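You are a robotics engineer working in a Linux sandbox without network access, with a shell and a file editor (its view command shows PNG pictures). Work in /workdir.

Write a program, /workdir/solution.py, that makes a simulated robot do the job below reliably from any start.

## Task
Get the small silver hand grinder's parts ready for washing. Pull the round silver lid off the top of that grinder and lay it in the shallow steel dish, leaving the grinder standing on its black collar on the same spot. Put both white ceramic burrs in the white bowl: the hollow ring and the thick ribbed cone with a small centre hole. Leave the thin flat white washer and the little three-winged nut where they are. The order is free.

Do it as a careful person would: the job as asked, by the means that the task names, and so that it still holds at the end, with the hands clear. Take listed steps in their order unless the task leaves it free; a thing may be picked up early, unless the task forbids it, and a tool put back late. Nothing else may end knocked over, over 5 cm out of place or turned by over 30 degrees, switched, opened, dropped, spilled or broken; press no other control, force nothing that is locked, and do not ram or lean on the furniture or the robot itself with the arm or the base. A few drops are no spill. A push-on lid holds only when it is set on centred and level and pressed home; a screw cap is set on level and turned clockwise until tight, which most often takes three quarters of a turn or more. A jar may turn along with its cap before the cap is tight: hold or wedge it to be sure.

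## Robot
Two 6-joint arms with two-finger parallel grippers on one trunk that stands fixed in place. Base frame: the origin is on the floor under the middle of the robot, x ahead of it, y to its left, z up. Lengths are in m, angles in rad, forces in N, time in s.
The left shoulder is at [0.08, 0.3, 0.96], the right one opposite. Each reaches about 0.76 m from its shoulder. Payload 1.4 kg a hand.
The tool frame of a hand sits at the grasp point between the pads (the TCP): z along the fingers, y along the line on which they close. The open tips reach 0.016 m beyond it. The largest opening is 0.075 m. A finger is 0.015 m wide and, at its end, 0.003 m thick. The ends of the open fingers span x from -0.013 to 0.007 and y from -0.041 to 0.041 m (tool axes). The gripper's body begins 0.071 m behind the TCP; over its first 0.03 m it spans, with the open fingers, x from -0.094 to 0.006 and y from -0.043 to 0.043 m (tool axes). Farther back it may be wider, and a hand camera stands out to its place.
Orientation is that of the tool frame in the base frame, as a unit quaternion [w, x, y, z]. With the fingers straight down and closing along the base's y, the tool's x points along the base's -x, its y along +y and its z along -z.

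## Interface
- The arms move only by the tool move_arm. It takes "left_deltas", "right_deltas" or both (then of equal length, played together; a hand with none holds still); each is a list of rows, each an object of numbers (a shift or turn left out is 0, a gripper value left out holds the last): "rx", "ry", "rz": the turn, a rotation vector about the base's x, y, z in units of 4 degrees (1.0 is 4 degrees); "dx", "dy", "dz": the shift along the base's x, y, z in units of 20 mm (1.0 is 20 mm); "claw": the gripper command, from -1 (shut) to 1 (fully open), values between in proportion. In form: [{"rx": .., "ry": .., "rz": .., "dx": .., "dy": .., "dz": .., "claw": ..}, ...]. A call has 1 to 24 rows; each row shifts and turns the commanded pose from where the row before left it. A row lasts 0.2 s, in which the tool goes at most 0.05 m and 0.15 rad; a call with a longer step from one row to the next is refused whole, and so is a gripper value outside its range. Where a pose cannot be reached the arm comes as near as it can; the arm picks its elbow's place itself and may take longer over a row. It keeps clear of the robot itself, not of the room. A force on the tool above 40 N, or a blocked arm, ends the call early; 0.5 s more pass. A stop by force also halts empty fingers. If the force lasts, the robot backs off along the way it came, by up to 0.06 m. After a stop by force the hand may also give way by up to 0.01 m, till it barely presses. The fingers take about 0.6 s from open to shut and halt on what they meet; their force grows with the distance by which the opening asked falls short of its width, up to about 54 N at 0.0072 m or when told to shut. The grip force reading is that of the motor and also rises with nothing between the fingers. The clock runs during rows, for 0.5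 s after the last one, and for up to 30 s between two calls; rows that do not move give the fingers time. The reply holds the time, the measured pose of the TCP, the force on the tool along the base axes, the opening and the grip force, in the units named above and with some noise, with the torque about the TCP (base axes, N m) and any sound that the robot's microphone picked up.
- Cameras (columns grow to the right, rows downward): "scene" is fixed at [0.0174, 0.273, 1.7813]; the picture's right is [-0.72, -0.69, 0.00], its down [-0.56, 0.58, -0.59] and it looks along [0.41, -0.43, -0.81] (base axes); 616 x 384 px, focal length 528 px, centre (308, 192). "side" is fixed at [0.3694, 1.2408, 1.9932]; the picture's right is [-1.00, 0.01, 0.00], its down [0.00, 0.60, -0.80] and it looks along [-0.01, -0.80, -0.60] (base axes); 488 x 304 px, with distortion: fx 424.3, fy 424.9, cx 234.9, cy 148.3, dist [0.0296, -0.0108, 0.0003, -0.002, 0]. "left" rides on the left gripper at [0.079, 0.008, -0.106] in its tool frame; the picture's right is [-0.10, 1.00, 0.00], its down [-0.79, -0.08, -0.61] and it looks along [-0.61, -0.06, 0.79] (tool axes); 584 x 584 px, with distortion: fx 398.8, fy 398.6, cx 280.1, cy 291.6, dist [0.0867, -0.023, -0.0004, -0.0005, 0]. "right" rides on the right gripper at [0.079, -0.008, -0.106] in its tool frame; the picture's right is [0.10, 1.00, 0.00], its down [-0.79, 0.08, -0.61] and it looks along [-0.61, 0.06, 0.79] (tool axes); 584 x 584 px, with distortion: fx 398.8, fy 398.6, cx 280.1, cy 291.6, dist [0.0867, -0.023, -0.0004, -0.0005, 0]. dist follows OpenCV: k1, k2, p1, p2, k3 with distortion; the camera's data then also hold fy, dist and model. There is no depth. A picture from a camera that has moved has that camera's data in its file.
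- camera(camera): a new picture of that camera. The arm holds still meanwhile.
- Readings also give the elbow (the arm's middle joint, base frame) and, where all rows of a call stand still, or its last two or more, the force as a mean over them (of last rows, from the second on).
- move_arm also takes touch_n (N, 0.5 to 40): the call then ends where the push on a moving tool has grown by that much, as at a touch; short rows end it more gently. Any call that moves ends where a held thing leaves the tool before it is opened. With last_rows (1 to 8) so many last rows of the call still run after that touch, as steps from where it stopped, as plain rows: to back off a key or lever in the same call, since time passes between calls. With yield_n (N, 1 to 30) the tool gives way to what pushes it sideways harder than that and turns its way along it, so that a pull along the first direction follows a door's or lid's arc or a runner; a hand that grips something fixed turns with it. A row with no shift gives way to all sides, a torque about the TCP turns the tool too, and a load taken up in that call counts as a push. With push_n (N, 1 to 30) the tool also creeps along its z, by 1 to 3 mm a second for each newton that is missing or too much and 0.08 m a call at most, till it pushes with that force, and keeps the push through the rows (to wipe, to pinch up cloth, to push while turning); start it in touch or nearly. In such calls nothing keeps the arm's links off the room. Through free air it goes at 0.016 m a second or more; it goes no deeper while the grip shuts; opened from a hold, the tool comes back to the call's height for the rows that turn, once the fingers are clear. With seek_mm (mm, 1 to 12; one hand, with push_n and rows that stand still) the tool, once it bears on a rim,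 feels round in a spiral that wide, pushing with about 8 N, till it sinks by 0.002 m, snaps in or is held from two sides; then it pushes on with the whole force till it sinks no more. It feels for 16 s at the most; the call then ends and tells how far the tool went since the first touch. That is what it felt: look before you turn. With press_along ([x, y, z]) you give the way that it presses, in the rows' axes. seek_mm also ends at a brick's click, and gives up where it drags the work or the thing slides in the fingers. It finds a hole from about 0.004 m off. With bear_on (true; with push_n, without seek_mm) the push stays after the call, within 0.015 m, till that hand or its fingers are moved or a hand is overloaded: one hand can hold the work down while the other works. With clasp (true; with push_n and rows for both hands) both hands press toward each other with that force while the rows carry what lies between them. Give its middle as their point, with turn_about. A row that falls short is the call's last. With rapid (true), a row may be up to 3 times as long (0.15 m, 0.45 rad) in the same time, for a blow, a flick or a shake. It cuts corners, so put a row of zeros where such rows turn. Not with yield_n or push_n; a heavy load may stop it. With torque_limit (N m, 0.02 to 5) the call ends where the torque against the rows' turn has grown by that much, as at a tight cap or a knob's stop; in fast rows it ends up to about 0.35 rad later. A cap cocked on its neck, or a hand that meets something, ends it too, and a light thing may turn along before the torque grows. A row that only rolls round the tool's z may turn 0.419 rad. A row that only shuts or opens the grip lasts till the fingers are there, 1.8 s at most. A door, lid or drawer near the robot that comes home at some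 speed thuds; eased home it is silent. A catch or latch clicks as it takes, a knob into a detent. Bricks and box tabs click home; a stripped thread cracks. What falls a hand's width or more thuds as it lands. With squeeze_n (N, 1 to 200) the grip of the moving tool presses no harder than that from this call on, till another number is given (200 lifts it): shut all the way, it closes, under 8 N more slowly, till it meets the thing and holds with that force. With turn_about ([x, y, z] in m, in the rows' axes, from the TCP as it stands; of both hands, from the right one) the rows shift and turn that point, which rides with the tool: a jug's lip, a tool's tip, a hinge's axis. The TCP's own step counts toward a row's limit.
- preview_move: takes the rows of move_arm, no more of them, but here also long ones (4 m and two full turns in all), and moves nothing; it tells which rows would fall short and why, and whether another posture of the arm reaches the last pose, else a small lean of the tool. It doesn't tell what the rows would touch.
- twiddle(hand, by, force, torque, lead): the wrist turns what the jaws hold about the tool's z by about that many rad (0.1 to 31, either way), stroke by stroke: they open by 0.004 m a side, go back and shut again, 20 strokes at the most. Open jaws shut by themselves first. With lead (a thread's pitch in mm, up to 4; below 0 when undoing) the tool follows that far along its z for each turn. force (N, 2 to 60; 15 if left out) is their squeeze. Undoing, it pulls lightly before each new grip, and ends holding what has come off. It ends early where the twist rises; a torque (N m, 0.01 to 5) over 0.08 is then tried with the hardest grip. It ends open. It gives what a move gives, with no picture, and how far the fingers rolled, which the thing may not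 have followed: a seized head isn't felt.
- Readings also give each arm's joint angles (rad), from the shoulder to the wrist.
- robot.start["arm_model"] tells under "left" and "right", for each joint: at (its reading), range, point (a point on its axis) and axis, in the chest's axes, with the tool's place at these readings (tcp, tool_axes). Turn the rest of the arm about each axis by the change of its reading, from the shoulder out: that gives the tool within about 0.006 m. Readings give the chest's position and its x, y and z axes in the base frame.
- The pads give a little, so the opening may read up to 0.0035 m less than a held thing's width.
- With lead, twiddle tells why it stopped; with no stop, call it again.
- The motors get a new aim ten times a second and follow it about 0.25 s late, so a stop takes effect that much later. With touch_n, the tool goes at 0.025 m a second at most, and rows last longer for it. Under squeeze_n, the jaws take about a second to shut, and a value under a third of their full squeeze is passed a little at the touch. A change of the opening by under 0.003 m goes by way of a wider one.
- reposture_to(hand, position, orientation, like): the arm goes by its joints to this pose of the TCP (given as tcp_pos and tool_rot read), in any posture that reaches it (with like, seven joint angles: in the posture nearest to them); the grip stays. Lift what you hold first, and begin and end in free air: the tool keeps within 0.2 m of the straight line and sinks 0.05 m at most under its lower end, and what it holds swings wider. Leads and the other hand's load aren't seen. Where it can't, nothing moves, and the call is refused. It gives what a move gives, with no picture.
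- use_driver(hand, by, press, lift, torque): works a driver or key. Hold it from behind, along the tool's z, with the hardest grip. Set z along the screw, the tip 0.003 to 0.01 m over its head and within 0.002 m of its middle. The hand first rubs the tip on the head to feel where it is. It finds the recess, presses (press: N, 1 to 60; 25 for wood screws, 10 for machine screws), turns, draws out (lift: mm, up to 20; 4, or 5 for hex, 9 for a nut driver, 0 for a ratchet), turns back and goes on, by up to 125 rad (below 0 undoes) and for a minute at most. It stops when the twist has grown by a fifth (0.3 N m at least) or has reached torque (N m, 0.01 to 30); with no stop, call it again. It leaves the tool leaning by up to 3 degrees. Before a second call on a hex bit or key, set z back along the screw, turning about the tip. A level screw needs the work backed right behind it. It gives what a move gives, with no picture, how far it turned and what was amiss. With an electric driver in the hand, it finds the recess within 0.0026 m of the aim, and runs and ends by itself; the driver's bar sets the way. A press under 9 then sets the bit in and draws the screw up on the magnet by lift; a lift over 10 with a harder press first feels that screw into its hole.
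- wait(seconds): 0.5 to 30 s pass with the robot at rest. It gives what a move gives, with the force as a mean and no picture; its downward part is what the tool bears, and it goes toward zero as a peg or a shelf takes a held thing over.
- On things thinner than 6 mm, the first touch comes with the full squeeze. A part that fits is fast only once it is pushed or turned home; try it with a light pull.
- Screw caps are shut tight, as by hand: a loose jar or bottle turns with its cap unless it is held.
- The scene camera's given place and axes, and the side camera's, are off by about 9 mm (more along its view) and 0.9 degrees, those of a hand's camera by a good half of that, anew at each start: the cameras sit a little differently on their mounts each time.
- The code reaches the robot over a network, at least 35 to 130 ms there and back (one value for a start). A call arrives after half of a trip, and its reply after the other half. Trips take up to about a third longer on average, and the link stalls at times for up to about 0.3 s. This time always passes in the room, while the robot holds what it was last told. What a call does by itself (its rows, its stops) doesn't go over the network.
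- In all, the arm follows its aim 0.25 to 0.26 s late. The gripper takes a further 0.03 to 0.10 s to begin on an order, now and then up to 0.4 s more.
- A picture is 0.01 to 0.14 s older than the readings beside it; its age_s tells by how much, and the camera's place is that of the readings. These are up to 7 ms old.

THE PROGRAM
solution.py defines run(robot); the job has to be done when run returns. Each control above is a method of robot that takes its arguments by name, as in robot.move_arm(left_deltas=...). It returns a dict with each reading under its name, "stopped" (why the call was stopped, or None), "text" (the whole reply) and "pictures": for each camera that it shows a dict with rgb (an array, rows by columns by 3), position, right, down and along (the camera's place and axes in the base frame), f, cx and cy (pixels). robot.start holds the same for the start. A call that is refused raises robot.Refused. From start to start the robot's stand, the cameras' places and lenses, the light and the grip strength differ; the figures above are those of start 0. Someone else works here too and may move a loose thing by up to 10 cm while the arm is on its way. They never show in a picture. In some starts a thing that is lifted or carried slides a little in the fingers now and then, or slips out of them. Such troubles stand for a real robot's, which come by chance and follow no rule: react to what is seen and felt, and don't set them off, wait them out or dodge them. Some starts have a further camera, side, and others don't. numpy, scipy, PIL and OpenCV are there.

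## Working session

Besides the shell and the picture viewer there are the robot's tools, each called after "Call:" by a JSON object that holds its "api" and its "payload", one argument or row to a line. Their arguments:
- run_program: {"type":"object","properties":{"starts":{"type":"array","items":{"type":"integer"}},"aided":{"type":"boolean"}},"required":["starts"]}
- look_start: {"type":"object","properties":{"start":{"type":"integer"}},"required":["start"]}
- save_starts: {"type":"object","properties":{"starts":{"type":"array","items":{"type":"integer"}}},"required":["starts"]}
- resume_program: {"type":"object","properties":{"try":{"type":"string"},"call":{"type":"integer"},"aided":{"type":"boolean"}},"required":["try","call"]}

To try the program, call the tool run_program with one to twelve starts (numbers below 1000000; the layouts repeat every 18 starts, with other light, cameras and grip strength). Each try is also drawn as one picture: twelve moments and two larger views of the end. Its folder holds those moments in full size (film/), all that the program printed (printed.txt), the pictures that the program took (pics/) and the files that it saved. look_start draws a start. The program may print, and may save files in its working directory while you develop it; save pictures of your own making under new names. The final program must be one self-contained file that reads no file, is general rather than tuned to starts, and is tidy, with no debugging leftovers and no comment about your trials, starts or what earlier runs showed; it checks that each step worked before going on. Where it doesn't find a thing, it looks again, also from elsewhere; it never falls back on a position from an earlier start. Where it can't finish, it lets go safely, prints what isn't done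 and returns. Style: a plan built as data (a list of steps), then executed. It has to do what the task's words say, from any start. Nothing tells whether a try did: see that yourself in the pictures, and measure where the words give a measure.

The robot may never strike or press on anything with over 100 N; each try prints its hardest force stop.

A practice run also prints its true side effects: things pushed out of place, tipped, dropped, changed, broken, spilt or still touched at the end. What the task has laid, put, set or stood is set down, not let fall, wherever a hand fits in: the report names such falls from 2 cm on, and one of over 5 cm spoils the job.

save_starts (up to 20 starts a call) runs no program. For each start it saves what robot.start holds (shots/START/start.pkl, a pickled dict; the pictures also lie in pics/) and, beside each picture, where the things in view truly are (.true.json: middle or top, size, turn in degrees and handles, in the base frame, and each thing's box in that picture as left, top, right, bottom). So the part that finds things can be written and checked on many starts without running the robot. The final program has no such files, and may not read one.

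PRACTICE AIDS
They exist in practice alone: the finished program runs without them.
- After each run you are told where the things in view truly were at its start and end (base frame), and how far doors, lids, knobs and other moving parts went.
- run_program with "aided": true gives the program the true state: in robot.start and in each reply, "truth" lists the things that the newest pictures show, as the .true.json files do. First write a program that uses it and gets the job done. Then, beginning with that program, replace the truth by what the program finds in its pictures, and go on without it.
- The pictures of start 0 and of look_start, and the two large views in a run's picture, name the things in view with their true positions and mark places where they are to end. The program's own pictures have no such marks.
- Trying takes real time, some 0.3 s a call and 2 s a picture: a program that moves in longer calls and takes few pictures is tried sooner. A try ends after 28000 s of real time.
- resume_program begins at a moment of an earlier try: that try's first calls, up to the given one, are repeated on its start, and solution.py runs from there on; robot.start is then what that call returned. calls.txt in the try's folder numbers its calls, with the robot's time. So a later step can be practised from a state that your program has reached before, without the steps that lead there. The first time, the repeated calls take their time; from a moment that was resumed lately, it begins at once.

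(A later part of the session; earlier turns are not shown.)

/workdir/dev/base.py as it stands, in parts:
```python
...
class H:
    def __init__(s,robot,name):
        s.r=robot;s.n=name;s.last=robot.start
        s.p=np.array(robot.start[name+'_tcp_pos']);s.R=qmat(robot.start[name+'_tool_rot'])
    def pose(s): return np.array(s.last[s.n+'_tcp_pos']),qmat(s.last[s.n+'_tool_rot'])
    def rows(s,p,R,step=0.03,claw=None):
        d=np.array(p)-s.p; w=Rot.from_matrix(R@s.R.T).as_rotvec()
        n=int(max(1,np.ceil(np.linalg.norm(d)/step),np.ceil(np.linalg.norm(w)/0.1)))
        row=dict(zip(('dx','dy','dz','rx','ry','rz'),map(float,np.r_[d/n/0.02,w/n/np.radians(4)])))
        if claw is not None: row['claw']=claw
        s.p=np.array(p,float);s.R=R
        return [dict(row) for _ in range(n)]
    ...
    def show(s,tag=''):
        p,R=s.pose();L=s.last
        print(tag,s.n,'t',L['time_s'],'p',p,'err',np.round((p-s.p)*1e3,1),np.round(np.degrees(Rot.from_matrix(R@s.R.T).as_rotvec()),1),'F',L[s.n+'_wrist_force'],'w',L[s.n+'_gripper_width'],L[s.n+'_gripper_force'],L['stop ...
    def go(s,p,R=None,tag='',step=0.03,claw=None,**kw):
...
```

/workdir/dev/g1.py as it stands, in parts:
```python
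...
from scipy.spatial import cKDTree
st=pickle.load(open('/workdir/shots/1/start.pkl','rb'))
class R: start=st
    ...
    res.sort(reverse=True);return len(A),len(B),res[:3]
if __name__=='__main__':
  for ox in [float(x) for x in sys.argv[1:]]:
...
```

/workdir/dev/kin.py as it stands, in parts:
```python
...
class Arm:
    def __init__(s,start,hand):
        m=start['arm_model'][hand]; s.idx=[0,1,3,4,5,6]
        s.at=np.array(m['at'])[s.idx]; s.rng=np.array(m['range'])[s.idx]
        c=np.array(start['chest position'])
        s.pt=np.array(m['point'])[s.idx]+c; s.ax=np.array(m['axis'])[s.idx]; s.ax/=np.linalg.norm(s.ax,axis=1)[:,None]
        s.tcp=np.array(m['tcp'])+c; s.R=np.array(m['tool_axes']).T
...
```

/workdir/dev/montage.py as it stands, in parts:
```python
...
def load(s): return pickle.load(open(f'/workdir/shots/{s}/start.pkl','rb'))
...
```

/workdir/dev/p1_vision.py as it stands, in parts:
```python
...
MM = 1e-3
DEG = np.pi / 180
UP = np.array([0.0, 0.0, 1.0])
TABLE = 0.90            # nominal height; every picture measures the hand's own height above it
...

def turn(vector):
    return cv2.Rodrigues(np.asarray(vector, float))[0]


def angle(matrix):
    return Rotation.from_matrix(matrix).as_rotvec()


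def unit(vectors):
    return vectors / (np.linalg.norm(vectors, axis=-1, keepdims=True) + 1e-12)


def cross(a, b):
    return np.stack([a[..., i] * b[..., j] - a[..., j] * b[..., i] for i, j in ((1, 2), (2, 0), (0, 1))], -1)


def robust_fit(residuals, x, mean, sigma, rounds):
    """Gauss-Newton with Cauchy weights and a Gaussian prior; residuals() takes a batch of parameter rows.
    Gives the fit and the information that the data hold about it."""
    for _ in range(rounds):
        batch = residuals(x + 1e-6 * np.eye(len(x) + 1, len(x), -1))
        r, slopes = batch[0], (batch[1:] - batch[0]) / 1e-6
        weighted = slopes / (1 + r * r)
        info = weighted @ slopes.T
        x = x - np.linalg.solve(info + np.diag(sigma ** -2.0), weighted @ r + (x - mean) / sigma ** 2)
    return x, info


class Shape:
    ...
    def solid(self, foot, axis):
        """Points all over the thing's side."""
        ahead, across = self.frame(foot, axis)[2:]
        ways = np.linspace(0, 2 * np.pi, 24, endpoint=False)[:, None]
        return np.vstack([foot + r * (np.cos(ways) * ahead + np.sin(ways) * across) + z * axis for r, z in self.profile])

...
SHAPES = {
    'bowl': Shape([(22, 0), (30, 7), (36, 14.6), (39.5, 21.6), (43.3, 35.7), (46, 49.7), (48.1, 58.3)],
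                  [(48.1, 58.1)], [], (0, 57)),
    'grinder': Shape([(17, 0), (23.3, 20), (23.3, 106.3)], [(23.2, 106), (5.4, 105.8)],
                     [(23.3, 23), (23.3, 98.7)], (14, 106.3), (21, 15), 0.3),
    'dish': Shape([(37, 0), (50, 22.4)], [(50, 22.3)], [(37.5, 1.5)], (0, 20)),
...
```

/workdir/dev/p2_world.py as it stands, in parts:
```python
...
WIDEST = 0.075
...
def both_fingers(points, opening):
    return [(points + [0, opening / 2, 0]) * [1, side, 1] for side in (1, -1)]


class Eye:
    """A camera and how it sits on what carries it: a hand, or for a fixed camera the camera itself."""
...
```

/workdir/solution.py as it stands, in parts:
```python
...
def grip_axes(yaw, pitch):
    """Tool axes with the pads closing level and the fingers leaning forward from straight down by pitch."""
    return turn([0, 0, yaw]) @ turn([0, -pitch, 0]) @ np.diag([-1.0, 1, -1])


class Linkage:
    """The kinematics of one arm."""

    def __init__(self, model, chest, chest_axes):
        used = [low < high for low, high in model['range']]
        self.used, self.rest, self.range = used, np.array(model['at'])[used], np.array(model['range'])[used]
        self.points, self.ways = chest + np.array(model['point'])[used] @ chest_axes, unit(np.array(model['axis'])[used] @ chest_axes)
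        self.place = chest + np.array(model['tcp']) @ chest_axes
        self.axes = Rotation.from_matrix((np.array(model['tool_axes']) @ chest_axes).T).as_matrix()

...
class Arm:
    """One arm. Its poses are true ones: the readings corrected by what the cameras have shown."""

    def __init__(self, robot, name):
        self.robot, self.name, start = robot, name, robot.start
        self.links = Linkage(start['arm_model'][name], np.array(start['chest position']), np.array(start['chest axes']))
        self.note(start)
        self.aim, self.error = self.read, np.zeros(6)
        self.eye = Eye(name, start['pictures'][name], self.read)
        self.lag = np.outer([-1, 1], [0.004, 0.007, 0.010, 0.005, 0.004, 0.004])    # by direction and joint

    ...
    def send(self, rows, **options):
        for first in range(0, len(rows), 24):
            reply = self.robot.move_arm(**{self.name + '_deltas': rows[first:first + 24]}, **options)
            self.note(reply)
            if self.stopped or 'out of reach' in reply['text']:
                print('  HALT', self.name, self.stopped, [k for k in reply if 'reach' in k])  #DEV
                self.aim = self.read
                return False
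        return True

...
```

View /workdir/start0/pics/000_scene.png

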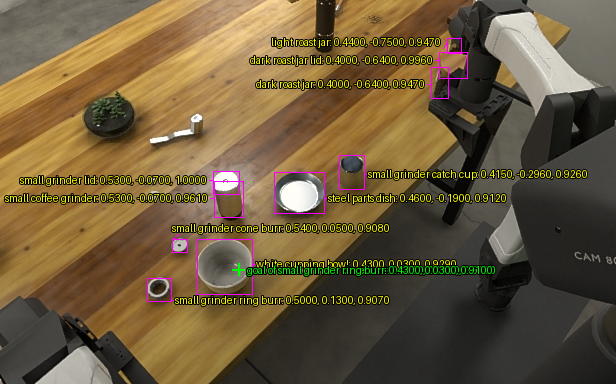

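```bash
cd /workdir; ls runs/005_start0 runs/005_start0/* | head -60; cat start0/pics/000_scene.true.json 2>/dev/null | head -5; ls shots/0 shots/0/*; python3 - <<'E'
import json
for t in json.load(open('shots/0/pics/000_scene.true.json')): print(t)
E
cat dev/data.py; cat dev/a1.py; cat dev/g2.py
```

```text
runs/005_start0/calls.txt
runs/005_start0/film.png
runs/005_start0/log.pkl
runs/005_start0/printed.txt
runs/005_start0/solution.py

runs/005_start0:
calls.txt
film
film.png
log.pkl
pics
printed.txt
solution.py

runs/005_start0/film:
00_0s.png
01_5s.png
02_5s.png
03_14s.png
04_22s.png
05_27s.png
06_27s.png
07_33s.png
08_39s.png
09_45s.png
10_45s.png
11_45s.png

runs/005_start0/pics:
000_left.json
000_left.png
000_right.json
000_right.png
000_scene.json
000_scene.png
000_side.json
000_side.png
003_left.json
003_left.png
005_left.json
005_left.png
006_left.json
006_left.png
011_right.json
011_right.png
013_right.json
013_right.png
014_right.json
014_right.png
017_right.json
017_right.png
023_right.json
023_right.png
026_right.json
026_right.png
032_left.json
032_left.png
034_right.json
034_right.png
shots/0/start.pkl

shots/0:
pics
start.pkl

shots/0/pics:
000_left.json
000_left.png
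000_left.true.json
000_right.json
000_right.png
000_right.true.json
000_scene.json
000_scene.png
000_scene.true.json
000_side.json
000_side.png
000_side.true.json
time_s
things
import sys; sys.path.insert(0,'/workdir/dev')
import pickle,glob,time
from p1_vision import *
np.set_printoptions(precision=4,suppress=True,linewidth=200)
from vis0 import MOUNT,logs
NAMES={'ring burr':'ring','cone burr':'cone','cupping bowl':'bowl','parts dish':'dish','small coffee grinder':'grinder','catch cup':'cup','click washer':'washer'}
def truths(r): return {v:np.r_[t['centre'][:2],0.9] for t in r['truth'] for k,v in NAMES.items() if t['name'].endswith(k)}
FH=np.array([[7,0,16],[-6,0,13],[-45,0,-35],[-60,0,-64],[7,0,-64],[7,3,16],[7,8,-15],[7,22,-48],[7,26,-64]])*1e-3
def dataset():
    mounts=pickle.load(open('/workdir/dev/mounts.pkl','rb'))
    for name,l in logs():
        for i,r in enumerate(l):
            h=list(r['pictures'])[0]
            if h=='scene' or r['tag']=='other' or i in (1,2,4,5): continue
            v=View(r['pictures'][h]);p0,R0=MOUNT[h];Rt=v.axes@R0.T;pt=v.place-Rt@p0
            mp,mR=mounts[name,h];mp=mp+[-0.0012,0,0.0015]
            for s in(1,-1): v.hide((FH*[1,s,1]+[0,s*0.0375,0]-mp)@mR)
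            v.free[440:]=0
            yield dict(name=name,tag=r['tag'],h=h,v=v,pt=pt,Rt=Rt,mp=mp,mR=mR,T=truths(r),p=pt+Rt@mp,R=Rt@mR)
def draw(v,fits,k=2):
    im=cv2.resize(v.rgb[...,::-1],None,fx=k,fy=k)
    for f in fits:
        P,T,sh=f.shape.outline(f.foot,f.axis)
        for u,w,s in zip(v.pixels(P),f.hits,f.in_sight()):
            if s: cv2.circle(im,tuple(np.round((u+.5)*k-.5).astype(int)),2,(0,255,0) if w>.5 else (0,0,255),-1)
    return im
import sys,pickle
from p3_arm import *
np.set_printoptions(precision=1,suppress=True,linewidth=220,formatter={'float':lambda x:'%5.1f'%x})
log=pickle.load(open(f'/workdir/runs/{sys.argv[1]}/log.pkl','rb'))
class R: start=log[0][2]
a=Arm(R,sys.argv[2]);pq=a.joints;pc=pq
for i,(n,kw,r) in enumerate(log):
    if n=='move_arm' and a.name+'_deltas' in kw or n=='wait':
        p,Q=a.aim
        rows=kw.get(a.name+'_deltas',[])
        for row in rows:
            p=p+0.02*np.array([row.get(k,0) for k in ('dx','dy','dz')]);Q=turn(4*DEG*np.array([row.get(k,0) for k in ('rx','ry','rz')]))@Q
        a.aim=p,Q;a.note(r)
        if r['stopped']: a.aim=a.read
        qc,e=a.links.inverse(p,Q,a.joints);q=a.joints
        print('%3d %2d'%(i,len(rows)),'dcmd',np.clip((qc-pc)*1e3,-99,99),'lag',(qc-q)*1e3,'dq',np.clip((q-pq)*1e3,-99,99),'F',np.array(r[a.name+'_wrist_force'])[[0,2]],'q3 %.2f z %.1f'%(q[2],a.read[0][2]*1e3));pq=q;pc=qc
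from g1 import *
Hh=hand(45,3);Hh=Hh[Hh[:,2]>-0.13];Hp=hand(53,3);tp=cKDTree(Hp)
print('sep:',list(range(110,181,10)))
for hp,z in ((55,30),(60,40),(60,50),(65,50),(65,65),(70,60),(75,70)):
  for short in (-3,4):
    Q=grip_axes(0,hp*DEG);p=np.array([-short*MM,0,z*MM])-Q@[0.003,0,0.014]
    pa=p+Hh@Q.T;low=pa[:,2].min();pa=pa[pa[:,2]>0.07]
    s=''
    for pp in (45,65):
        s+=f' | {pp}:'
        for sep in range(110,181,10):
            P=grip_axes(sep*DEG,pp*DEG);q=np.array([0,0,0.101])-P@[0.004,0,0.013]
            s+=' %2.0f'%(1e3*min(tp.query((pa-q-UP*u)@P,distance_upper_bound=0.03)[0].min() for u in(0,0.01,0.025)))
    print(hp,z,short,'cam %.0f'%(low*1e3),s)
```

```bash
cd /workdir; python3 - <<'E'
import json,pickle,numpy as np
np.set_printoptions(precision=4,suppress=True,linewidth=200)
for t in json.load(open('shots/1/pics/000_scene.true.json'))['things']: print(t)
st=pickle.load(open('shots/1/start.pkl','rb'))
m=st['arm_model']['left']
for k,v in m.items(): print(k,np.array(v))
E
cd dev; python3 a1.py 006_start2 right | head -70
```

```text
{'name': 'small coffee grinder', 'centre': [0.63, -0.07, 0.961], 'size': [0.047, 0.047, 0.076], 'yaw': 90.0, 'tilt': 0, 'foot_top_z': [0.923, 0.999], 'box': [254, 147, 273, 174]}
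{'name': 'small grinder cone burr', 'centre': [0.64, 0.05, 0.908], 'size': [0.028, 0.028, 0.016], 'yaw': 90.0, 'tilt': 0, 'foot_top_z': [0.9, 0.916], 'box': [231, 193, 242, 203]}
{'name': 'white cupping bowl', 'centre': [0.53, 0.03, 0.929], 'size': [0.096, 0.094, 0.059], 'yaw': 90.0, 'tilt': 0, 'foot_top_z': [0.9, 0.959], 'box': [259, 180, 299, 218]}
{'name': 'small grinder ring burr', 'centre': [0.6, 0.13, 0.907], 'size': [0.038, 0.038, 0.015], 'yaw': 90.0, 'tilt': 0, 'foot_top_z': [0.9, 0.915], 'box': [225, 217, 242, 232]}
{'name': 'small grinder catch cup', 'centre': [0.515, -0.296, 0.926], 'size': [0.047, 0.047, 0.052], 'yaw': 90.0, 'tilt': 0, 'foot_top_z': [0.9, 0.952], 'box': [330, 122, 347, 147]}
{'name': 'steel parts dish', 'centre': [0.56, -0.19, 0.912], 'size': [0.1, 0.098, 0.024], 'yaw': 90.0, 'tilt': 0, 'foot_top_z': [0.9, 0.923], 'box': [290, 140, 326, 166]}
{'name': 'dark roast jar', 'centre': [0.5, -0.64, 0.947], 'size': [0.08, 0.08, 0.095], 'yaw': 90.0, 'tilt': 0, 'foot_top_z': [0.9, 0.995], 'box': [371, 63, 399, 89]}
{'name': 'coffee press', 'centre': [0.54, 0.63, 0.986], 'size': [0.154, 0.096, 0.173], 'yaw': 110.0, 'tilt': 0, 'foot_top_z': [0.9, 1.073], 'handles': [[0.516, 0.696, 0.995]], 'box': [60, 347, 137, 384]}
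{'name': 'dark roast jar lid', 'centre': [0.5, -0.64, 0.996], 'size': [0.082, 0.082, 0.021], 'yaw': 90.0, 'tilt': 0, 'foot_top_z': [0.986, 1.007], 'box': [374, 53, 400, 70]}
{'name': 'small grinder lid', 'centre': [0.63, -0.07, 1.0], 'size': [0.047, 0.047, 0.013], 'yaw': 90.0, 'tilt': 0, 'foot_top_z': [0.993, 1.007], 'box': [253, 137, 272, 151]}
{'name': 'plunger', 'centre': [0.549, 0.605, 1.023], 'size': [0.098, 0.098, 0.202], 'yaw': 110.0, 'tilt': 0, 'foot_top_z': [0.922, 1.124], 'handles': [[0.549, 0.605, 1.116]], 'box': [52, 325, 122, 384]}
at [-0.0042  0.1354  0.      2.0618  0.9352  1.5642 -0.0054]
range [[-2.5831  3.0194]
 [-1.5359  2.0595]
 [ 0.      0.    ]
 [ 0.0349  3.0543]
 [-1.5359  1.5359]
 [ 0.0349  3.1067]
 [-2.0595  2.0595]]
point [[ 0.06    0.3    -0.0409]
 [ 0.08    0.3001  0.    ]
 [ 0.08    0.3001  0.    ]
 [ 0.1156  0.3002  0.2616]
 [ 0.3493  0.3012  0.1665]
 [ 0.3895  0.3014  0.0929]
 [ 0.3503  0.301   0.0573]]
axis [[ 0.      0.     -1.    ]
 [-0.0042  1.      0.    ]
 [ 0.      0.      0.    ]
 [-0.0042  1.      0.    ]
 [-0.0042  1.      0.    ]
 [ 1.      0.0042  0.0092]
 [-0.0093  0.0065  0.9999]]
slides [False False False False False False False]
tcp [ 0.3075  0.3002 -0.0741]
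tool_axes [[-1.      0.0012 -0.0093]
 [ 0.0012  1.     -0.0065]
 [ 0.0093 -0.0065 -0.9999]]
  7 13 dcmd [ 99.0 -99.0 -99.0  99.0 -99.0 -99.0] lag [ -1.2   4.5  -3.0  -5.1  -6.0  -6.8] dq [ 99.0 -99.0 -99.0  99.0 -99.0 -99.0] F [  0.1  -0.9] q3 1.26 z 1121.1
  8  1 dcmd [ -0.0   0.0  -0.0   0.0  -0.0  -0.0] lag [  0.8   4.5  -3.0  -5.1  -1.0  -5.8] dq [ -2.0   0.0   0.0   0.0  -5.0  -1.0] F [ -2.5  -3.6] q3 1.26 z 1121.2
 10  1 dcmd [ -0.0  -0.0   0.0  -0.0  -0.0  -0.0] lag [ -1.2   4.5  -3.0  -5.1  -3.0  -3.8] dq [  2.0   0.0   0.0   0.0   2.0  -2.0] F [ -1.4  -2.1] q3 1.26 z 1121.0
 13  8 dcmd [ 99.0  99.0 -99.0 -99.0  99.0  99.0] lag [  0.6  21.3 -22.7   0.9   3.2   1.7] dq [ 99.0  99.0 -99.0 -99.0  99.0  99.0] F [ -9.6  -6.4] q3 0.95 z 1069.7
 15  2 dcmd [-12.0  62.4   1.2 -61.5 -19.8 -19.7] lag [ -0.4  20.7 -24.5   0.5  -2.6  -8.0] dq [-11.0  63.0   3.0 -61.0 -14.0 -10.0] F [ -7.5  -3.2] q3 0.95 z 1044.8
 16  1 dcmd [ -0.0   7.0 -27.9  20.9  -0.0   0.0] lag [ -2.4  19.7 -23.5  13.4  -2.6  -4.0] dq [  2.0   8.0 -29.0   8.0   0.0  -4.0] F [ -8.9  -4.8] q3 0.92 z 1049.9
 17  1 dcmd [  0.0  -0.0   0.0  -0.0   0.0   0.0] lag [ -0.4  20.7 -23.5  13.4  -2.6  -4.0] dq [ -2.0  -1.0   0.0   0.0   0.0   0.0] F [ -5.3  -3.5] q3 0.92 z 1050.0
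 18  1 dcmd [  0.0   0.0   0.0   0.0   0.0   0.0] lag [ -0.4  20.7 -23.5  13.4  -2.6  -4.0] dq [  0.0   0.0   0.0   0.0   0.0   0.0] F [ -5.9  -2.6] q3 0.92 z 1050.0
 19  1 dcmd [  0.0   0.0   0.0   0.0   0.0   0.0] lag [ -0.4  20.7 -23.5  13.4  -2.6  -4.0] dq [  0.0   0.0   0.0   0.0   0.0   0.0] F [ -5.9  -3.8] q3 0.92 z 1050.1
 20  1 dcmd [ -0.0   7.8 -29.4  21.6  -0.0  -0.0] lag [ -0.4  16.5 -19.9  14.0  -0.6  -4.0] dq [  0.0  12.0 -33.0  21.0  -2.0   0.0] F [  1.8   1.0] q3 0.89 z 1054.0
 21  1 dcmd [  0.0  -0.0   0.0  -0.0   0.0   0.0] lag [ -0.4  16.5 -19.9  14.0  -2.6  -4.0] dq [  0.0   0.0   0.0   0.0   2.0   0.0] F [ -4.0  -2.8] q3 0.89 z 1053.8
 22  1 dcmd [  0.0   0.0   0.0   0.0   0.0   0.0] lag [ -0.4  16.5 -19.9  14.0  -2.6  -4.0] dq [  0.0   0.0   0.0   0.0   0.0   0.0] F [ -3.9  -1.6] q3 0.89 z 1053.8
 23  1 dcmd [  0.0   0.0   0.0   0.0   0.0   0.0] lag [ -0.4  16.5 -19.9  14.0  -2.6  -4.0] dq [  0.0   0.0   0.0   0.0   0.0   0.0] F [ -3.9  -2.3] q3 0.89 z 1053.8
 24  1 dcmd [ -0.0  -7.8  29.4 -21.6   0.0   0.0] lag [ -2.4   8.7  -5.5   0.4  -2.6  -4.0] dq [  2.0   0.0  15.0  -8.0   0.0   0.0] F [  3.8   2.6] q3 0.90 z 1049.2
 25  1 dcmd [  0.0   0.0   0.0   0.0   0.0   0.0] lag [ -2.4   8.7  -5.5   0.4  -2.6  -4.0] dq [  0.0   0.0   0.0   0.0   0.0   0.0] F [  1.5   1.7] q3 0.90 z 1049.0
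 26  1 dcmd [  0.0   0.0   0.0   0.0   0.0   0.0] lag [ -2.4   8.7  -5.5   0.4  -2.6  -4.0] dq [  0.0   0.0   0.0   0.0   0.0   0.0] F [  1.9   1.5] q3 0.90 z 1049.0
 27  1 dcmd [  0.0   0.0   0.0   0.0   0.0   0.0] lag [ -2.4   8.7  -5.5   0.4  -2.6  -4.0] dq [  0.0   0.0   0.0   0.0   0.0   0.0] F [  1.4   1.3] q3 0.90 z 1048.9
 28  1 dcmd [  0.0  -7.0  27.9 -20.9  -0.0  -0.0] lag [ -2.4   1.7   9.4  -7.5  -2.6  -4.0] dq [  0.0   0.0  13.0 -13.0   0.0   0.0] F [  3.1   2.9] q3 0.92 z 1045.2
 29  1 dcmd [  0.0  -0.0   0.0  -0.0   0.0   0.0] lag [ -2.4   1.7   8.4  -7.5  -2.6  -4.0] dq [  0.0   0.0   1.0   0.0   0.0   0.0] F [  2.2   2.0] q3 0.92 z 1045.1
 30  1 dcmd [  0.0   0.0   0.0   0.0   0.0   0.0] lag [ -2.4   1.7   8.4  -7.5  -2.6  -4.0] dq [  0.0   0.0   0.0   0.0   0.0   0.0] F [  2.4   2.3] q3 0.92 z 1045.0
 31  1 dcmd [  0.0   0.0   0.0   0.0   0.0   0.0] lag [ -2.4   1.7   8.4  -7.5  -2.6  -4.0] dq [  0.0   0.0   0.0   0.0   0.0   0.0] F [  2.1   1.3] q3 0.92 z 1045.0
 32  1 dcmd [  0.0  -1.6   6.8  -5.1   0.0   0.0] lag [ -0.4   0.1  -2.8  -4.7  -2.6  -4.0] dq [ -2.0   0.0  18.0  -8.0   0.0   0.0] F [  3.2   3.1] q3 0.93 z 1039.5
 33  1 dcmd [  0.0   0.0   0.0   0.0   0.0   0.0] lag [ -0.4   0.1  -2.8  -4.7  -2.6  -4.0] dq [  0.0   0.0   0.0   0.0   0.0   0.0] F [  3.5   2.1] q3 0.93 z 1039.4
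 34  1 dcmd [  0.0   0.0   0.0   0.0   0.0   0.0] lag [ -0.4   0.1  -2.8  -4.7  -2.6  -4.0] dq [  0.0   0.0   0.0   0.0   0.0   0.0] F [  2.7   2.8] q3 0.93 z 1039.4
 35  1 dcmd [  0.0   0.0   0.0   0.0   0.0   0.0] lag [ -0.4   0.1  -2.8  -4.7  -2.6  -4.0] dq [  0.0   0.0   0.0   0.0   0.0   0.0] F [  3.0   1.4] q3 0.93 z 1039.4
 36  1 dcmd [ -0.0  -1.6   6.7  -5.1  -0.0  -0.0] lag [ -0.4  -1.5   3.9  -9.8  -2.6  -4.0] dq [  0.0   0.0   0.0   0.0   0.0   0.0] F [  3.4   2.2] q3 0.93 z 1039.3
 37  1 dcmd [  0.0  -0.0   0.0  -0.0   0.0   0.0] lag [ -0.4  -1.5   2.9  -9.8  -2.6  -4.0] dq [  0.0   0.0   1.0   0.0   0.0   0.0] F [  3.1   2.1] q3 0.94 z 1039.3
 38  1 dcmd [  0.0   0.0   0.0   0.0   0.0   0.0] lag [ -0.4  -1.5   2.9  -9.8  -2.6  -4.0] dq [  0.0   0.0   0.0   0.0   0.0   0.0] F [  4.0   2.0] q3 0.94 z 1039.3
 39  1 dcmd [  0.0   0.0   0.0   0.0   0.0   0.0] lag [ -0.4  -1.5   2.9  -9.8  -2.6  -4.0] dq [  0.0   0.0   0.0   0.0   0.0   0.0] F [  3.5   2.2] q3 0.94 z 1039.3
 40  1 dcmd [ -0.0  -1.6   6.6  -5.1  -0.0   0.0] lag [ -0.4  -3.1   3.5  -5.8  -2.6  -4.0] dq [  0.0   0.0   6.0  -9.0   0.0   0.0] F [  4.1   4.4] q3 0.94 z 1038.1
 41  1 dcmd [  0.0   0.0   0.0   0.0   0.0   0.0] lag [ -0.4  -3.1   3.5  -5.8  -2.6  -4.0] dq [  0.0   0.0   0.0   0.0   0.0   0.0] F [  4.9   2.0] q3 0.94 z 1038.0
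 42  1 dcmd [  0.0   0.0   0.0   0.0   0.0   0.0] lag [ -0.4  -3.1   3.5  -5.8  -2.6  -4.0] dq [  0.0   0.0   0.0   0.0   0.0   0.0] F [  4.1   2.6] q3 0.94 z 1038.0
 43  1 dcmd [  0.0   0.0   0.0   0.0   0.0   0.0] lag [ -0.4  -3.1   3.5  -5.8  -2.6  -4.0] dq [  0.0   0.0   0.0   0.0   0.0   0.0] F [  4.1   2.0] q3 0.94 z 1037.9
 44  1 dcmd [ -3.4  21.2 -34.4  13.3  -2.3  -2.5] lag [ -2.8  15.1 -14.8   5.5  -1.0  -3.5] dq [ -1.0   3.0 -16.0   2.0  -4.0  -3.0] F [-12.6  -5.7] q3 0.93 z 1042.4
 45  1 dcmd [  0.0   0.0  -0.0   0.0   0.0  -0.0] lag [ -0.8  15.1 -14.8   5.5  -1.0  -3.5] dq [ -2.0   0.0   0.0   0.0   0.0   0.0] F [ -6.3  -3.9] q3 0.93 z 1042.6
 46  1 dcmd [  0.0   0.0   0.0   0.0   0.0   0.0] lag [ -0.8  15.1 -14.8   5.5  -1.0  -3.5] dq [  0.0   0.0   0.0   0.0   0.0   0.0] F [ -5.7  -3.7] q3 0.93 z 1042.6
 47  1 dcmd [  0.0   0.0   0.0   0.0   0.0   0.0] lag [ -0.8  15.1 -14.8   5.5  -1.0  -3.5] dq [  0.0   0.0   0.0   0.0   0.0   0.0] F [ -6.6  -3.2] q3 0.93 z 1042.6
 48  1 dcmd [ -3.3  22.1 -36.4  14.4  -2.3  -2.4] lag [ -2.1  14.1 -14.2   9.8  -1.2  -3.9] dq [ -2.0  23.0 -37.0  10.0  -2.0  -2.0] F [ -7.3  -3.9] q3 0.89 z 1043.1
 49  1 dcmd [  0.0   0.0   0.0   0.0   0.0   0.0] lag [ -2.1  14.1 -14.2   9.8  -1.2  -3.9] dq [  0.0   0.0   0.0   0.0   0.0   0.0] F [ -6.1  -2.9] q3 0.89 z 1043.2
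 50  1 dcmd [  0.0   0.0   0.0   0.0   0.0   0.0] lag [ -2.1  14.1 -14.2   9.8  -1.2  -3.9] dq [  0.0   0.0   0.0   0.0   0.0   0.0] F [ -6.5  -3.5] q3 0.89 z 1043.2
 51  1 dcmd [  0.0   0.0   0.0   0.0   0.0   0.0] lag [ -2.1  14.1 -14.2   9.8  -1.2  -3.9] dq [  0.0   0.0   0.0   0.0   0.0   0.0] F [ -6.4  -3.8] q3 0.89 z 1043.3
 52  1 dcmd [ -0.8   5.7  -9.4   3.8  -0.6  -0.6] lag [ -3.0  14.8  -9.6   8.6  -1.8  -4.5] dq [  0.0   5.0 -14.0   5.0   0.0   0.0] F [ -6.7  -3.9] q3 0.87 z 1044.2
 53  1 dcmd [ -0.0   0.0  -0.0   0.0  -0.0  -0.0] lag [ -3.0  12.8  -6.6   6.6  -1.8  -4.5] dq [  0.0   2.0  -3.0   2.0   0.0   0.0] F [ -6.4  -3.4] q3 0.87 z 1044.4
 54  1 dcmd [  0.0   0.0   0.0   0.0   0.0   0.0] lag [ -3.0  12.8  -6.6   6.6  -1.8  -4.5] dq [  0.0   0.0   0.0   0.0   0.0   0.0] F [ -6.1  -3.0] q3 0.87 z 1044.4
 55  1 dcmd [  0.0   0.0   0.0   0.0   0.0   0.0] lag [ -3.0  12.8  -6.6   6.6  -1.8  -4.5] dq [  0.0   0.0   0.0   0.0   0.0   0.0] F [ -6.6  -3.3] q3 0.87 z 1044.4
 56  1 dcmd [  3.3 -22.3  36.9 -14.6   2.3   2.4] lag [ -1.6  -9.5   4.3  -1.0   0.5  -2.1] dq [  2.0   0.0  26.0  -7.0   0.0   0.0] F [  4.4   2.3] q3 0.90 z 1035.5
 57  1 dcmd [  0.0   0.0   0.0   0.0   0.0   0.0] lag [ -1.6  -9.5   4.3  -1.0   0.5  -2.1] dq [  0.0   0.0   0.0   0.0   0.0   0.0] F [  4.1   1.5] q3 0.90 z 1035.4
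 58  1 dcmd [  0.0   0.0   0.0   0.0   0.0   0.0] lag [ -1.6  -9.5   4.3  -1.0   0.5  -2.1] dq [  0.0   0.0   0.0   0.0   0.0   0.0] F [  4.2   1.1] q3 0.90 z 1035.4
 59  1 dcmd [  0.0   0.0   0.0   0.0   0.0   0.0] lag [ -1.6  -9.5   4.3  -1.0   0.5  -2.1] dq [  0.0   0.0   0.0   0.0   0.0   0.0] F [  4.5   0.4] q3 0.90 z 1035.4
 60  1 dcmd [  3.4 -21.4  34.8 -13.6   2.3   2.5] lag [ -0.3 -16.9   9.1  -7.6   2.8  -1.6] dq [  2.0 -14.0  30.0  -7.0   0.0   2.0] F [  6.4   3.9] q3 0.93 z 1032.4
 61  1 dcmd [  0.0   0.0   0.0   0.0   0.0   0.0] lag [ -0.3 -16.9   9.1  -7.6   2.8  -1.6] dq [  0.0   0.0   0.0   0.0   0.0   0.0] F [  6.5   2.7] q3 0.93 z 1032.4
 62  1 dcmd [  0.0   0.0   0.0   0.0   0.0   0.0] lag [ -0.3 -16.9   9.1  -7.6   2.8  -1.6] dq [  0.0   0.0   0.0   0.0   0.0   0.0] F [  5.9   2.1] q3 0.93 z 1032.4
 63  1 dcmd [  0.0   0.0   0.0   0.0   0.0   0.0] lag [ -0.3 -16.9   9.1  -7.6   2.8  -1.6] dq [  0.0   0.0   0.0   0.0   0.0   0.0] F [  6.2   2.7] q3 0.93 z 1032.4
 64  1 dcmd [ -0.0   3.2 -13.4  10.2  -0.0   0.0] lag [  1.7 -13.7  -6.3   2.6   2.8   0.4] dq [ -2.0   0.0   2.0   0.0   0.0  -2.0] F [  2.0  -1.0] q3 0.93 z 1032.5
 65  1 dcmd [  0.0   0.0   0.0   0.0   0.0   0.0] lag [  1.7 -13.7  -6.3   2.6   2.8   0.4] dq [  0.0   0.0   0.0   0.0   0.0   0.0] F [  1.7  -1.2] q3 0.93 z 1032.6
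 66  1 dcmd [  0.0   0.0  -0.0   0.0   0.0  -0.0] lag [ -0.3 -13.7  -4.3   2.6   2.8  -1.6] dq [  2.0   0.0  -2.0   0.0   0.0   2.0] F [  0.3   0.1] q3 0.93 z 1032.7
 67  1 dcmd [ -0.0  -0.0   0.0  -0.0  -0.0  -0.0] lag [  1.7 -13.7  -4.3   2.6   2.8   0.4] dq [ -2.0   0.0   0.0   0.0   0.0  -2.0] F [  1.9  -0.1] q3 0.93 z 1032.9
 68  1 dcmd [  0.0   3.4 -13.8  10.4   0.0  -0.0] lag [ -0.3 -10.3 -13.1   8.0   2.8  -1.6] dq [  2.0   0.0  -5.0   5.0   0.0   2.0] F [ -1.2  -2.7] q3 0.92 z 1034.5
 69  1 dcmd [  0.0   0.0   0.0   0.0   0.0   0.0] lag [ -0.3 -10.3 -13.1   8.0   2.8  -1.6] dq [  0.0   0.0   0.0   0.0   0.0   0.0] F [ -1.1  -3.0] q3 0.92 z 1034.7
 70  1 dcmd [ -0.0   0.0  -0.0   0.0  -0.0  -0.0] lag [ -0.3 -10.3 -11.1   8.0   2.8  -1.6] dq [  0.0   0.0  -2.0   0.0   0.0   0.0] F [ -0.8  -2.8] q3 0.92 z 1034.8
 71  1 dcmd [  0.0   0.0   0.0   0.0   0.0   0.0] lag [ -0.3 -10.3 -11.1   8.0   2.8  -1.6] dq [  0.0   0.0   0.0   0.0   0.0   0.0] F [  0.2  -2.8] q3 0.92 z 1034.8
 72  1 dcmd [  0.0   3.6 -14.1  10.5   0.0   0.0] lag [  1.7  -4.7 -18.2  11.6   2.8   0.4] dq [ -2.0  -2.0  -7.0   7.0   0.0  -2.0] F [ -1.9  -3.1] q3 0.91 z 1037.2
 73  1 dcmd [ -0.0   0.0  -0.0   0.0  -0.0  -0.0] lag [  1.7  -4.7 -11.2   7.6   2.8   0.4] dq [  0.0   0.0  -7.0   4.0   0.0   0.0] F [ -1.9  -2.2] q3 0.91 z 1039.7
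 74  1 dcmd [ -0.0  -0.0   0.0  -0.0  -0.0   0.0] lag [  1.7  -4.7  -9.2   7.5   2.8   0.4] dq [  0.0   0.0  -2.0   0.0   0.0   0.0] F [ -2.0  -3.2] q3 0.90 z 1039.8
 75  1 dcmd [  0.0   0.0   0.0   0.0   0.0   0.0] lag [  1.7  -4.7  -9.2   7.5   2.8   0.4] dq [  0.0   0.0   0.0   0.0   0.0   0.0] F [ -2.0  -1.8] q3 0.90 z 1039.9
 76  1 dcmd [  0.0   3.8 -14.5  10.7   0.0  -0.0] lag [ -0.3  -0.9 -11.7   9.3   2.8  -1.6] dq [  2.0   0.0 -12.0   9.0   0.0   2.0] F [ -2.7  -3.3] q3 0.89 z 1043.5
 77  1 dcmd [ -0.0  -0.0   0.0  -0.0  -0.0   0.0] lag [ -0.3  -0.9 -11.7   9.3   2.8   0.4] dq [  0.0   0.0   0.0   0.0   0.0  -2.0] F [ -2.5  -2.5] q3 0.89 z 1043.7
 78  1 dcmd [  0.0   0.0   0.0   0.0   0.0   0.0] lag [ -0.3  -0.9 -11.7   9.3   2.8   0.4] dq [  0.0   0.0   0.0   0.0   0.0   0.0] F [ -1.9  -1.4] q3 0.89 z 1043.7
 79  1 dcmd [ -0.0  -0.0   0.0  -0.0  -0.0   0.0] lag [ -0.3  -0.9  -9.7   9.2   2.8   0.4] dq [  0.0   0.0  -2.0   0.0   0.0   0.0] F [ -2.2  -2.0] q3 0.89 z 1043.8
 80  1 dcmd [  0.0   4.0 -14.9  10.9  -0.0  -0.0] lag [  1.7   3.1  -1.6   6.2   2.8   0.4] dq [ -2.0   0.0 -23.0  14.0   0.0   0.0] F [ -4.6  -1.5] q3 0.87 z 1050.8
```

```bash
cd /workdir/dev; mkdir -p old; cp p3_arm.py old/p3_arm_v1.py; python3 - <<'E'
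s=open('p1_vision.py').read()
s=s.replace('''def turn(vector):
    return cv2.Rodrigues(np.asarray(vector, float))[0]


def angle(matrix):
    return Rotation.from_matrix(matrix).as_rotvec()


''','')
s=s.replace('''def robust_fit(''','''def turn(vectors):
    return Rotation.from_rotvec(np.array(vectors, float)).as_matrix()


def angle(matrices):
    return Rotation.from_matrix(matrices).as_rotvec()


def robust_fit(''')
open('p1_vision.py','w').write(s)
E
cat > p3_arm.py <<'E'
from p2_world import *  #DEV


# Poses are 4 x 4 matrices, and most functions take a stack of them as well.
def pose_of(place, axes):
    pose = np.zeros(np.broadcast_shapes(np.shape(place)[:-1], np.shape(axes)[:-2]) + (4, 4))
    pose[..., :3, :3], pose[..., :3, 3], pose[..., 3, 3] = axes, place, 1
    return pose


def placed(points, pose):
    return points @ np.swapaxes(pose[..., :3, :3], -1, -2) + pose[..., None, :3, 3]


def shifted(pose, shift):
    return pose_of(pose[..., :3, 3] + shift, pose[..., :3, :3])


def backed(pose, distance):
    return shifted(pose, -distance * pose[..., :3, 2])


def leaning(yaw, pitch):
    """Tool axes with the pads closing level and the fingers leaning forward from straight down by pitch."""
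    return turn(np.multiply.outer(yaw, UP)) @ turn(np.multiply.outer(pitch, [0, -1, 0])) @ np.diag([-1.0, 1, -1])


def difference(first, second):
    """The shift and the turn that lead from one pose to another."""
    return np.concatenate([second[..., :3, 3] - first[..., :3, 3],
                           angle(second[..., :3, :3] @ np.swapaxes(first[..., :3, :3], -1, -2))], -1)


def moved(pose, change):
    return pose_of(pose[..., :3, 3] + change[..., :3], turn(change[..., 3:]) @ pose[..., :3, :3])


def track(poses, stride):
    """Poses along the straight lines through the given ones, no more than a stride apart."""
    stack = [poses[0][None]]
    for first, second in zip(poses, poses[1:]):
        change = difference(first, second)
        count = int(max(np.linalg.norm(change[:3]), 0.25 * np.linalg.norm(change[3:])) / stride) + 1
        stack.append(moved(first, np.outer(np.arange(1, count + 1) / count, change)))
    return np.concatenate(stack)


class Linkage:
    """The kinematics of one arm."""

    def __init__(self, model, chest, chest_axes):
        self.used = [low < high for low, high in model['range']]
        self.rest, self.range = np.array(model['at'])[self.used], np.array(model['range'])[self.used]
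        self.points = chest + np.array(model['point'])[self.used] @ chest_axes
        self.ways = unit(np.array(model['axis'])[self.used] @ chest_axes)
        self.tool = pose_of(chest + np.array(model['tcp']) @ chest_axes, turn(angle((np.array(model['tool_axes']) @ chest_axes).T)))

    def forward(self, joints):
        """The tool's poses, and how they change with each joint."""
        frame, points, ways = np.eye(4), [], []
        for point, way, change in zip(self.points, self.ways, (joints - self.rest).T):
            axes = turn(np.multiply.outer(change, way))
            frame = frame @ pose_of(point - axes @ point, axes)
            points.append(frame[..., :3, :3] @ point + frame[..., :3, 3])
            ways.append(frame[..., :3, :3] @ way)
        frame, ways = frame @ self.tool, np.array(ways)
        return frame, np.moveaxis(np.concatenate([cross(ways, frame[..., :3, 3] - points), ways], -1), 0, -1)

    def inverse(self, poses, joints, margin=0.0):
        """Joint angles for a stack of poses, with a margin to their limits, and by how much they miss."""
        weight, joints = np.repeat([1, 0.2], 3), np.tile(joints, (len(poses), 1))
        for _ in range(12):
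            here, slopes = self.forward(joints)
            miss, slopes = difference(here, poses) * weight, np.swapaxes(slopes, 1, 2) * weight
            step = np.linalg.solve(slopes @ np.swapaxes(slopes, 1, 2) + 5e-5 * np.eye(6), slopes @ miss[..., None])[..., 0]
            step /= np.maximum(np.abs(step).max(1, keepdims=True) / 0.5, 1)
            joints = np.clip(joints + step, *(self.range + [margin, -margin]).T)
        return joints, np.linalg.norm(miss, axis=1)


class Arm:
    """One arm. Its poses are true ones: the readings corrected by what the cameras have shown."""

    FRICTION = np.array([3, 10, 10, 6, 3, 3]) * 1e-3    # how far a moving joint trails its aim
    SLANT = np.array([0, 0.6, 1.2, 0.9, np.pi / 2, 0])  # a working posture, to start the search for others from

    def __init__(self, robot, name):
        self.robot, self.name, start = robot, name, robot.start
        self.links = Linkage(start['arm_model'][name], np.array(start['chest position']), np.array(start['chest axes']))
        self.note(start)
        self.aim, self.error, self.trend = self.read, np.zeros(6), np.zeros(6)
        self.eye = Eye(name, start['pictures'][name], (self.read[:3, 3], self.read[:3, :3]))

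    def note(self, reply):
        w, x, y, z = reply[self.name + '_tool_rot']
        self.read = pose_of(reply[self.name + '_tcp_pos'], Rotation.from_quat([x, y, z, w]).as_matrix())
        self.opening, self.stopped = reply[self.name + '_gripper_width'], reply['stopped']
        self.force = np.array(reply[self.name + '_wrist_force'])  #DEV

    @property
    def pose(self):
        return moved(self.read, self.error)

    def outward(self, places):
        return unit((places - self.links.points[0]) * [1, 1, 0])

    def reaches(self, poses, spare=0.01):
        poses = moved(poses, -self.error)
        return self.links.inverse(shifted(poses, spare * self.outward(poses[:, :3, 3])), self.SLANT, 0.05)[1] < MM

    def send(self, rows, **options):
        for first in range(0, len(rows), 24):
            reply = self.robot.move_arm(**{self.name + '_deltas': rows[first:first + 24]}, **options)
            self.note(reply)
            if self.stopped or 'out of reach' in reply['text']:
                print('  HALT', self.name, self.stopped, [l for l in reply['text'].split('\n') if 'reach' in l])  #DEV
                self.aim, self.trend = self.read, np.zeros(6)
                return False
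        return True

    def move(self, *poses, stride=0.03, **options):
        """Goes through poses in straight lines. Each joint is aimed past its goal by what holds it back."""
        way = track([self.read] + [moved(pose, -self.error) for pose in poses], stride)
        aimed, *joints = self.links.inverse(np.r_[[self.aim], way], self.SLANT)[0]
        sag, aims = np.clip(aimed - joints[0] - self.trend * self.FRICTION, -0.03, 0.03), []
        for before, after in zip(joints, joints[1:]):
            self.trend = np.clip(self.trend + (after - before) / (0.3 * self.FRICTION), -1, 1)
            aims.append(after + sag + self.trend * self.FRICTION)
        aims = track([self.aim, *self.links.forward(np.array(aims))[0]], 0.035)
        steps = difference(aims[:-1], aims[1:]) / np.repeat([0.02, 4 * DEG], 3)
        self.aim = aims[-1]
        done = self.send([dict(zip(('dx', 'dy', 'dz', 'rx', 'ry', 'rz'), step)) for step in steps.tolist()] + [{'dz': 0.0}], **options)
        self.last = difference(poses[-1], self.pose) * np.repeat([1e3, 1 / DEG], 3)  #DEV
        return done

    def claw(self, opening, **options):
        return self.send([{'claw': float(np.clip(2 * opening / WIDEST - 1, -1, 1))}], **options)
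E
cat > g3.py <<'E'
import pickle,sys,time
from itertools import combinations,product
from p3_arm import *
from scipy.spatial import cKDTree
np.set_printoptions(precision=3,suppress=True,linewidth=220)
st=pickle.load(open('/workdir/shots/1/start.pkl','rb'))
class R: start=st
L,Rr=[Arm(R,n) for n in('left','right')]
def cloud(*parts):
    pts=np.vstack([np.linspace(a,b,int(np.linalg.norm(np.subtract(a,b))/3)+2) for part in parts for a,b in combinations(part,2)])
    return pts[np.unique(np.rint(pts/6),axis=0,return_index=True)[1]]*MM
FC=cloud([(7,0,16),(7,3,16),(-7,0,12),(-7,3,12),(7,0,-14),(7,8,-14),(-29,0,-14),(-29,8,-14)],
         [(7,0,-14),(7,8,-14),(-29,0,-14),(-29,8,-14),(7,0,-32),(7,16,-32),(-45,0,-32),(-45,16,-32)],
         [(7,0,-32),(7,16,-32),(-45,0,-32),(-45,16,-32),(7,0,-54),(7,23,-54),(-88,0,-54),(-88,23,-54)])
PALM=cloud(list(product((-94,6),(-43,43),(-66,-88))),list(product((-72,-16),(-26,26),(-88,-200))),[(-15,0,-118),(75,0,-118)],
     np.array(list(product((-11,11),(-15,15),(-24,0))))@turn([0,-37.5*DEG,0]).T+[79,0,-106])
print(len(FC),len(PALM))
def field(sh):
    im=np.ones((200,200),np.uint8);cv2.fillPoly(im,[np.int32(np.r_[[(0,0)],sh.profile/MM,[(0,sh.height/MM)]].round())],0)
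    return cv2.distanceTransform(im,cv2.DIST_L2,5)*MM
F={n:field(s) for n,s in SHAPES.items()}
def clear(poses,pts,things):
    P=placed(pts,poses).astype(np.float32);c=np.full(len(poses),1.)
    for n,p in things.items():
        r=np.hypot(P[...,0]-p[0],P[...,1]-p[1]);c=np.minimum(c,F[n][np.clip((P[...,2]-TABLE)/MM+.5,0,199).astype(int),np.clip(r/MM+.5,0,199).astype(int)].min(1))
    return c
def grip(places,yaw,pitch,pad,tip):
    A=leaning(yaw,pitch+0*yaw);return pose_of(places-(A@pad)*[1,1,0]+UP*(tip-(A@[0.007,0,0.016])[...,2:]),A)
H=np.vstack(both_fingers(FC,0.047)+[PALM])
def study(ox,pp=45,dsep=0,things=None):
    things=things or {'bowl':np.array([0.53+ox,0.03]),'dish':np.array([0.56+ox,-0.19]),'cup':np.array([0.515+ox,-0.296])}
    home=np.array([0.63+ox,-0.07,TABLE])
    xs=np.arange(0.46+ox,0.64+ox,0.01);ys=np.arange(-0.14,0.0,0.01);yaws=np.arange(-100,-39,5)
    g=np.array(list(product(xs,ys,yaws)));S=np.c_[g[:,:2],g[:,0]*0+TABLE]
    hold=grip(S,g[:,2]*DEG,65*DEG,[0.001,0,0.009],0.045);pull=grip(S,(g[:,2]+180+dsep)*DEG,pp*DEG,[0.004,0,0.013],0.099)
    t=time.time();ok=L.reaches(hold);ok[ok]=Rr.reaches(shifted(pull[ok],UP*0.03));ok[ok]=Rr.reaches(backed(pull[ok],0.05),0.005);t1=time.time()-t
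    c=np.full(len(g),-1.);G=SHAPES['grinder'].solid(np.zeros(3)+1e-3,UP)
    c[ok]=np.minimum(clear(hold[ok],H,things),clear(pose_of(S[ok],np.eye(3)),G,things))
    c=c.reshape(len(xs),len(ys),-1);print('ox',ox,'pull pitch',pp,'dsep',dsep,round(t1,1),round(time.time()-t,1));print('     ',' '.join('%6.2f'%y for y in ys))
    for i,x in enumerate(xs):
        if c[i].max()>0: print('%.2f '%x,' '.join('%2.0f/%3d'%(min(c[i,j].max()*1e3,99),yaws[c[i,j].argmax()]) if c[i,j].max()>0 else '   .  ' for j in range(len(ys))))
    y0=np.arange(-90,41,10);s=grip(home,y0*DEG,65*DEG,[0.001,0,0.009],0.045);Ho=np.vstack(both_fingers(FC,0.067)+[PALM])
    print('start',[(int(y),round(1e3*k)) for y,k,r in zip(y0,np.minimum(clear(s,Ho,things),clear(backed(s,0.04),Ho,things)),L.reaches(s)) if r])
if __name__=='__main__':
    for ox in (0,-0.05,-0.1): study(ox)
E
python3 g3.py
```

```text
319 893
ox 0 pull pitch 45 dsep 0 0.3 0.3
       -0.14  -0.13  -0.12  -0.11  -0.10  -0.09  -0.08  -0.07  -0.06  -0.05  -0.04  -0.03  -0.02  -0.01   0.00
0.46     .      .      .      .      .    3/-95 19/-90 15/-90 12/-95  9/-100  6/-100  3/-100  1/-100    .      .  
0.47     .      .      .      .      .      .      .    6/-95 10/-95  7/-100  4/-100  1/-100    .      .      .  
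0.48     .      .      .      .      .      .      .      .    8/-95  7/-100  3/-100    .      .      .      .  
0.49     .      .      .      .      .      .      .      .    5/-95  6/-100  1/-100    .      .      .      .  
0.50     .      .      .      .      .      .      .      .      .    6/-100  1/-100    .      .      .      .  
0.51     .      .      .      .      .      .      .      .      .    6/-100  1/-100    .      .      .      .  
start [(-60, 0), (-50, 0), (-40, 0), (-30, 0), (-20, 3), (-10, 21), (0, 20)]
ox -0.05 pull pitch 45 dsep 0 0.3 0.4
       -0.14  -0.13  -0.12  -0.11  -0.10  -0.09  -0.08  -0.07  -0.06  -0.05  -0.04  -0.03  -0.02  -0.01   0.00
0.41     .   11/-90 11/-90 12/-90 13/-90 23/-85 19/-90 15/-90 12/-95  9/-100  6/-100  3/-100  1/-100    .      .  
0.42     .    1/-90  1/-90  2/-90  3/-90  5/-90 15/-85 14/-90 10/-95  7/-100  4/-100  1/-100    .      .      .  
0.43     .      .      .      .      .      .    2/-90 11/-85  8/-95  7/-100  3/-100    .      .      .      .  
0.44     .      .      .      .      .      .      .    2/-90  7/-90  6/-100  1/-100    .      .      .      .  
0.45     .      .      .      .      .      .      .      .    7/-90  6/-100  1/-100    .      .      .      .  
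0.46     .      .      .      .      .      .      .      .    4/-90  6/-100  1/-100    .      .      .      .  
0.47     .      .      .      .      .      .      .      .    2/-90  6/-100  2/-100    .      .      .      .  
0.48     .      .      .      .      .      .      .      .    4/-100  5/-95  1/-100    .      .      .      .  
0.49     .      .      .      .      .      .      .      .    6/-100  3/-95  1/-95    .      .      .      .  
0.50     .      .      .      .      .      .      .    5/-100  6/-100  1/-100    .      .      .      .      .  
0.51     .      .      .      .      .      .    5/-100  9/-100  5/-100  1/-100    .      .      .      .      .  
start [(-80, 21), (-70, 3), (-60, 0), (-50, 0), (-40, 0), (-30, 0), (-20, 3), (-10, 21), (0, 20), (10, 23)]
ox -0.1 pull pitch 45 dsep 0 0.3 0.4
       -0.14  -0.13  -0.12  -0.11  -0.10  -0.09  -0.08  -0.07  -0.06  -0.05  -0.04  -0.03  -0.02  -0.01   0.00
0.36  13/-90 11/-90 24/-85 24/-85 25/-85 23/-85 19/-90 15/-90 12/-95  9/-100  7/-75  4/-75  1/-100    .      .  
0.37   3/-90  1/-90 14/-85 14/-85 15/-85 17/-85 15/-85 14/-90 10/-95  7/-100  4/-100  1/-100    .      .      .  
0.38     .      .      .    4/-85  5/-85  8/-85 12/-85 11/-85  8/-95  7/-100  3/-100    .      .      .      .  
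0.39     .      .      .      .      .      .    4/-85 10/-85  7/-90  6/-100  1/-100    .      .      .      .  
0.40     .      .      .      .      .      .      .    4/-85  7/-90  6/-100  1/-100    .      .      .      .  
0.41     .      .      .      .      .      .      .      .    7/-85  6/-100  1/-100    .      .      .      .  
0.42     .      .      .      .      .      .      .      .    4/-85  6/-100  2/-100    .      .      .      .  
0.43     .      .      .      .      .      .      .      .    4/-100  6/-90  2/-90    .      .      .      .  
0.44     .      .      .      .      .      .      .      .    6/-100  6/-85  1/-85    .      .      .      .  
0.45     .      .      .      .      .      .      .    5/-100  7/-95  4/-90  1/-90    .      .      .      .  
0.46     .      .      .      .      .      .    5/-100  9/-100  7/-90  3/-90  1/-90    .      .      .      .  
0.47     .      .      .    5/-100  6/-100  9/-100 13/-100 10/-95  7/-90  4/-90  1/-90    .      .      .      .  
0.48     .      .    1/-100 10/-100 16/-100 18/-100 15/-100 11/-95  7/-95  5/-95  1/-100    .      .      .      .  
0.49     .      .    4/-100 14/-100 23/-100 20/-100 15/-100 12/-95  8/-95  6/-100  3/-100    .      .      .      .  
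0.50     .      .    9/-100 18/-100 27/-100 23/-100 18/-100 15/-100 11/-100  8/-100  6/-100  3/-100  1/-100    .      .  
0.51     .      .      .      .   31/-100 27/-100 22/-100 18/-100 15/-100 12/-100  9/-100    .      .      .      .  
start [(-90, 20), (-80, 21), (-70, 3), (-60, 0), (-50, 0), (-40, 0), (-30, 0), (-20, 3), (-10, 21), (0, 20), (10, 23), (20, 29)]
```

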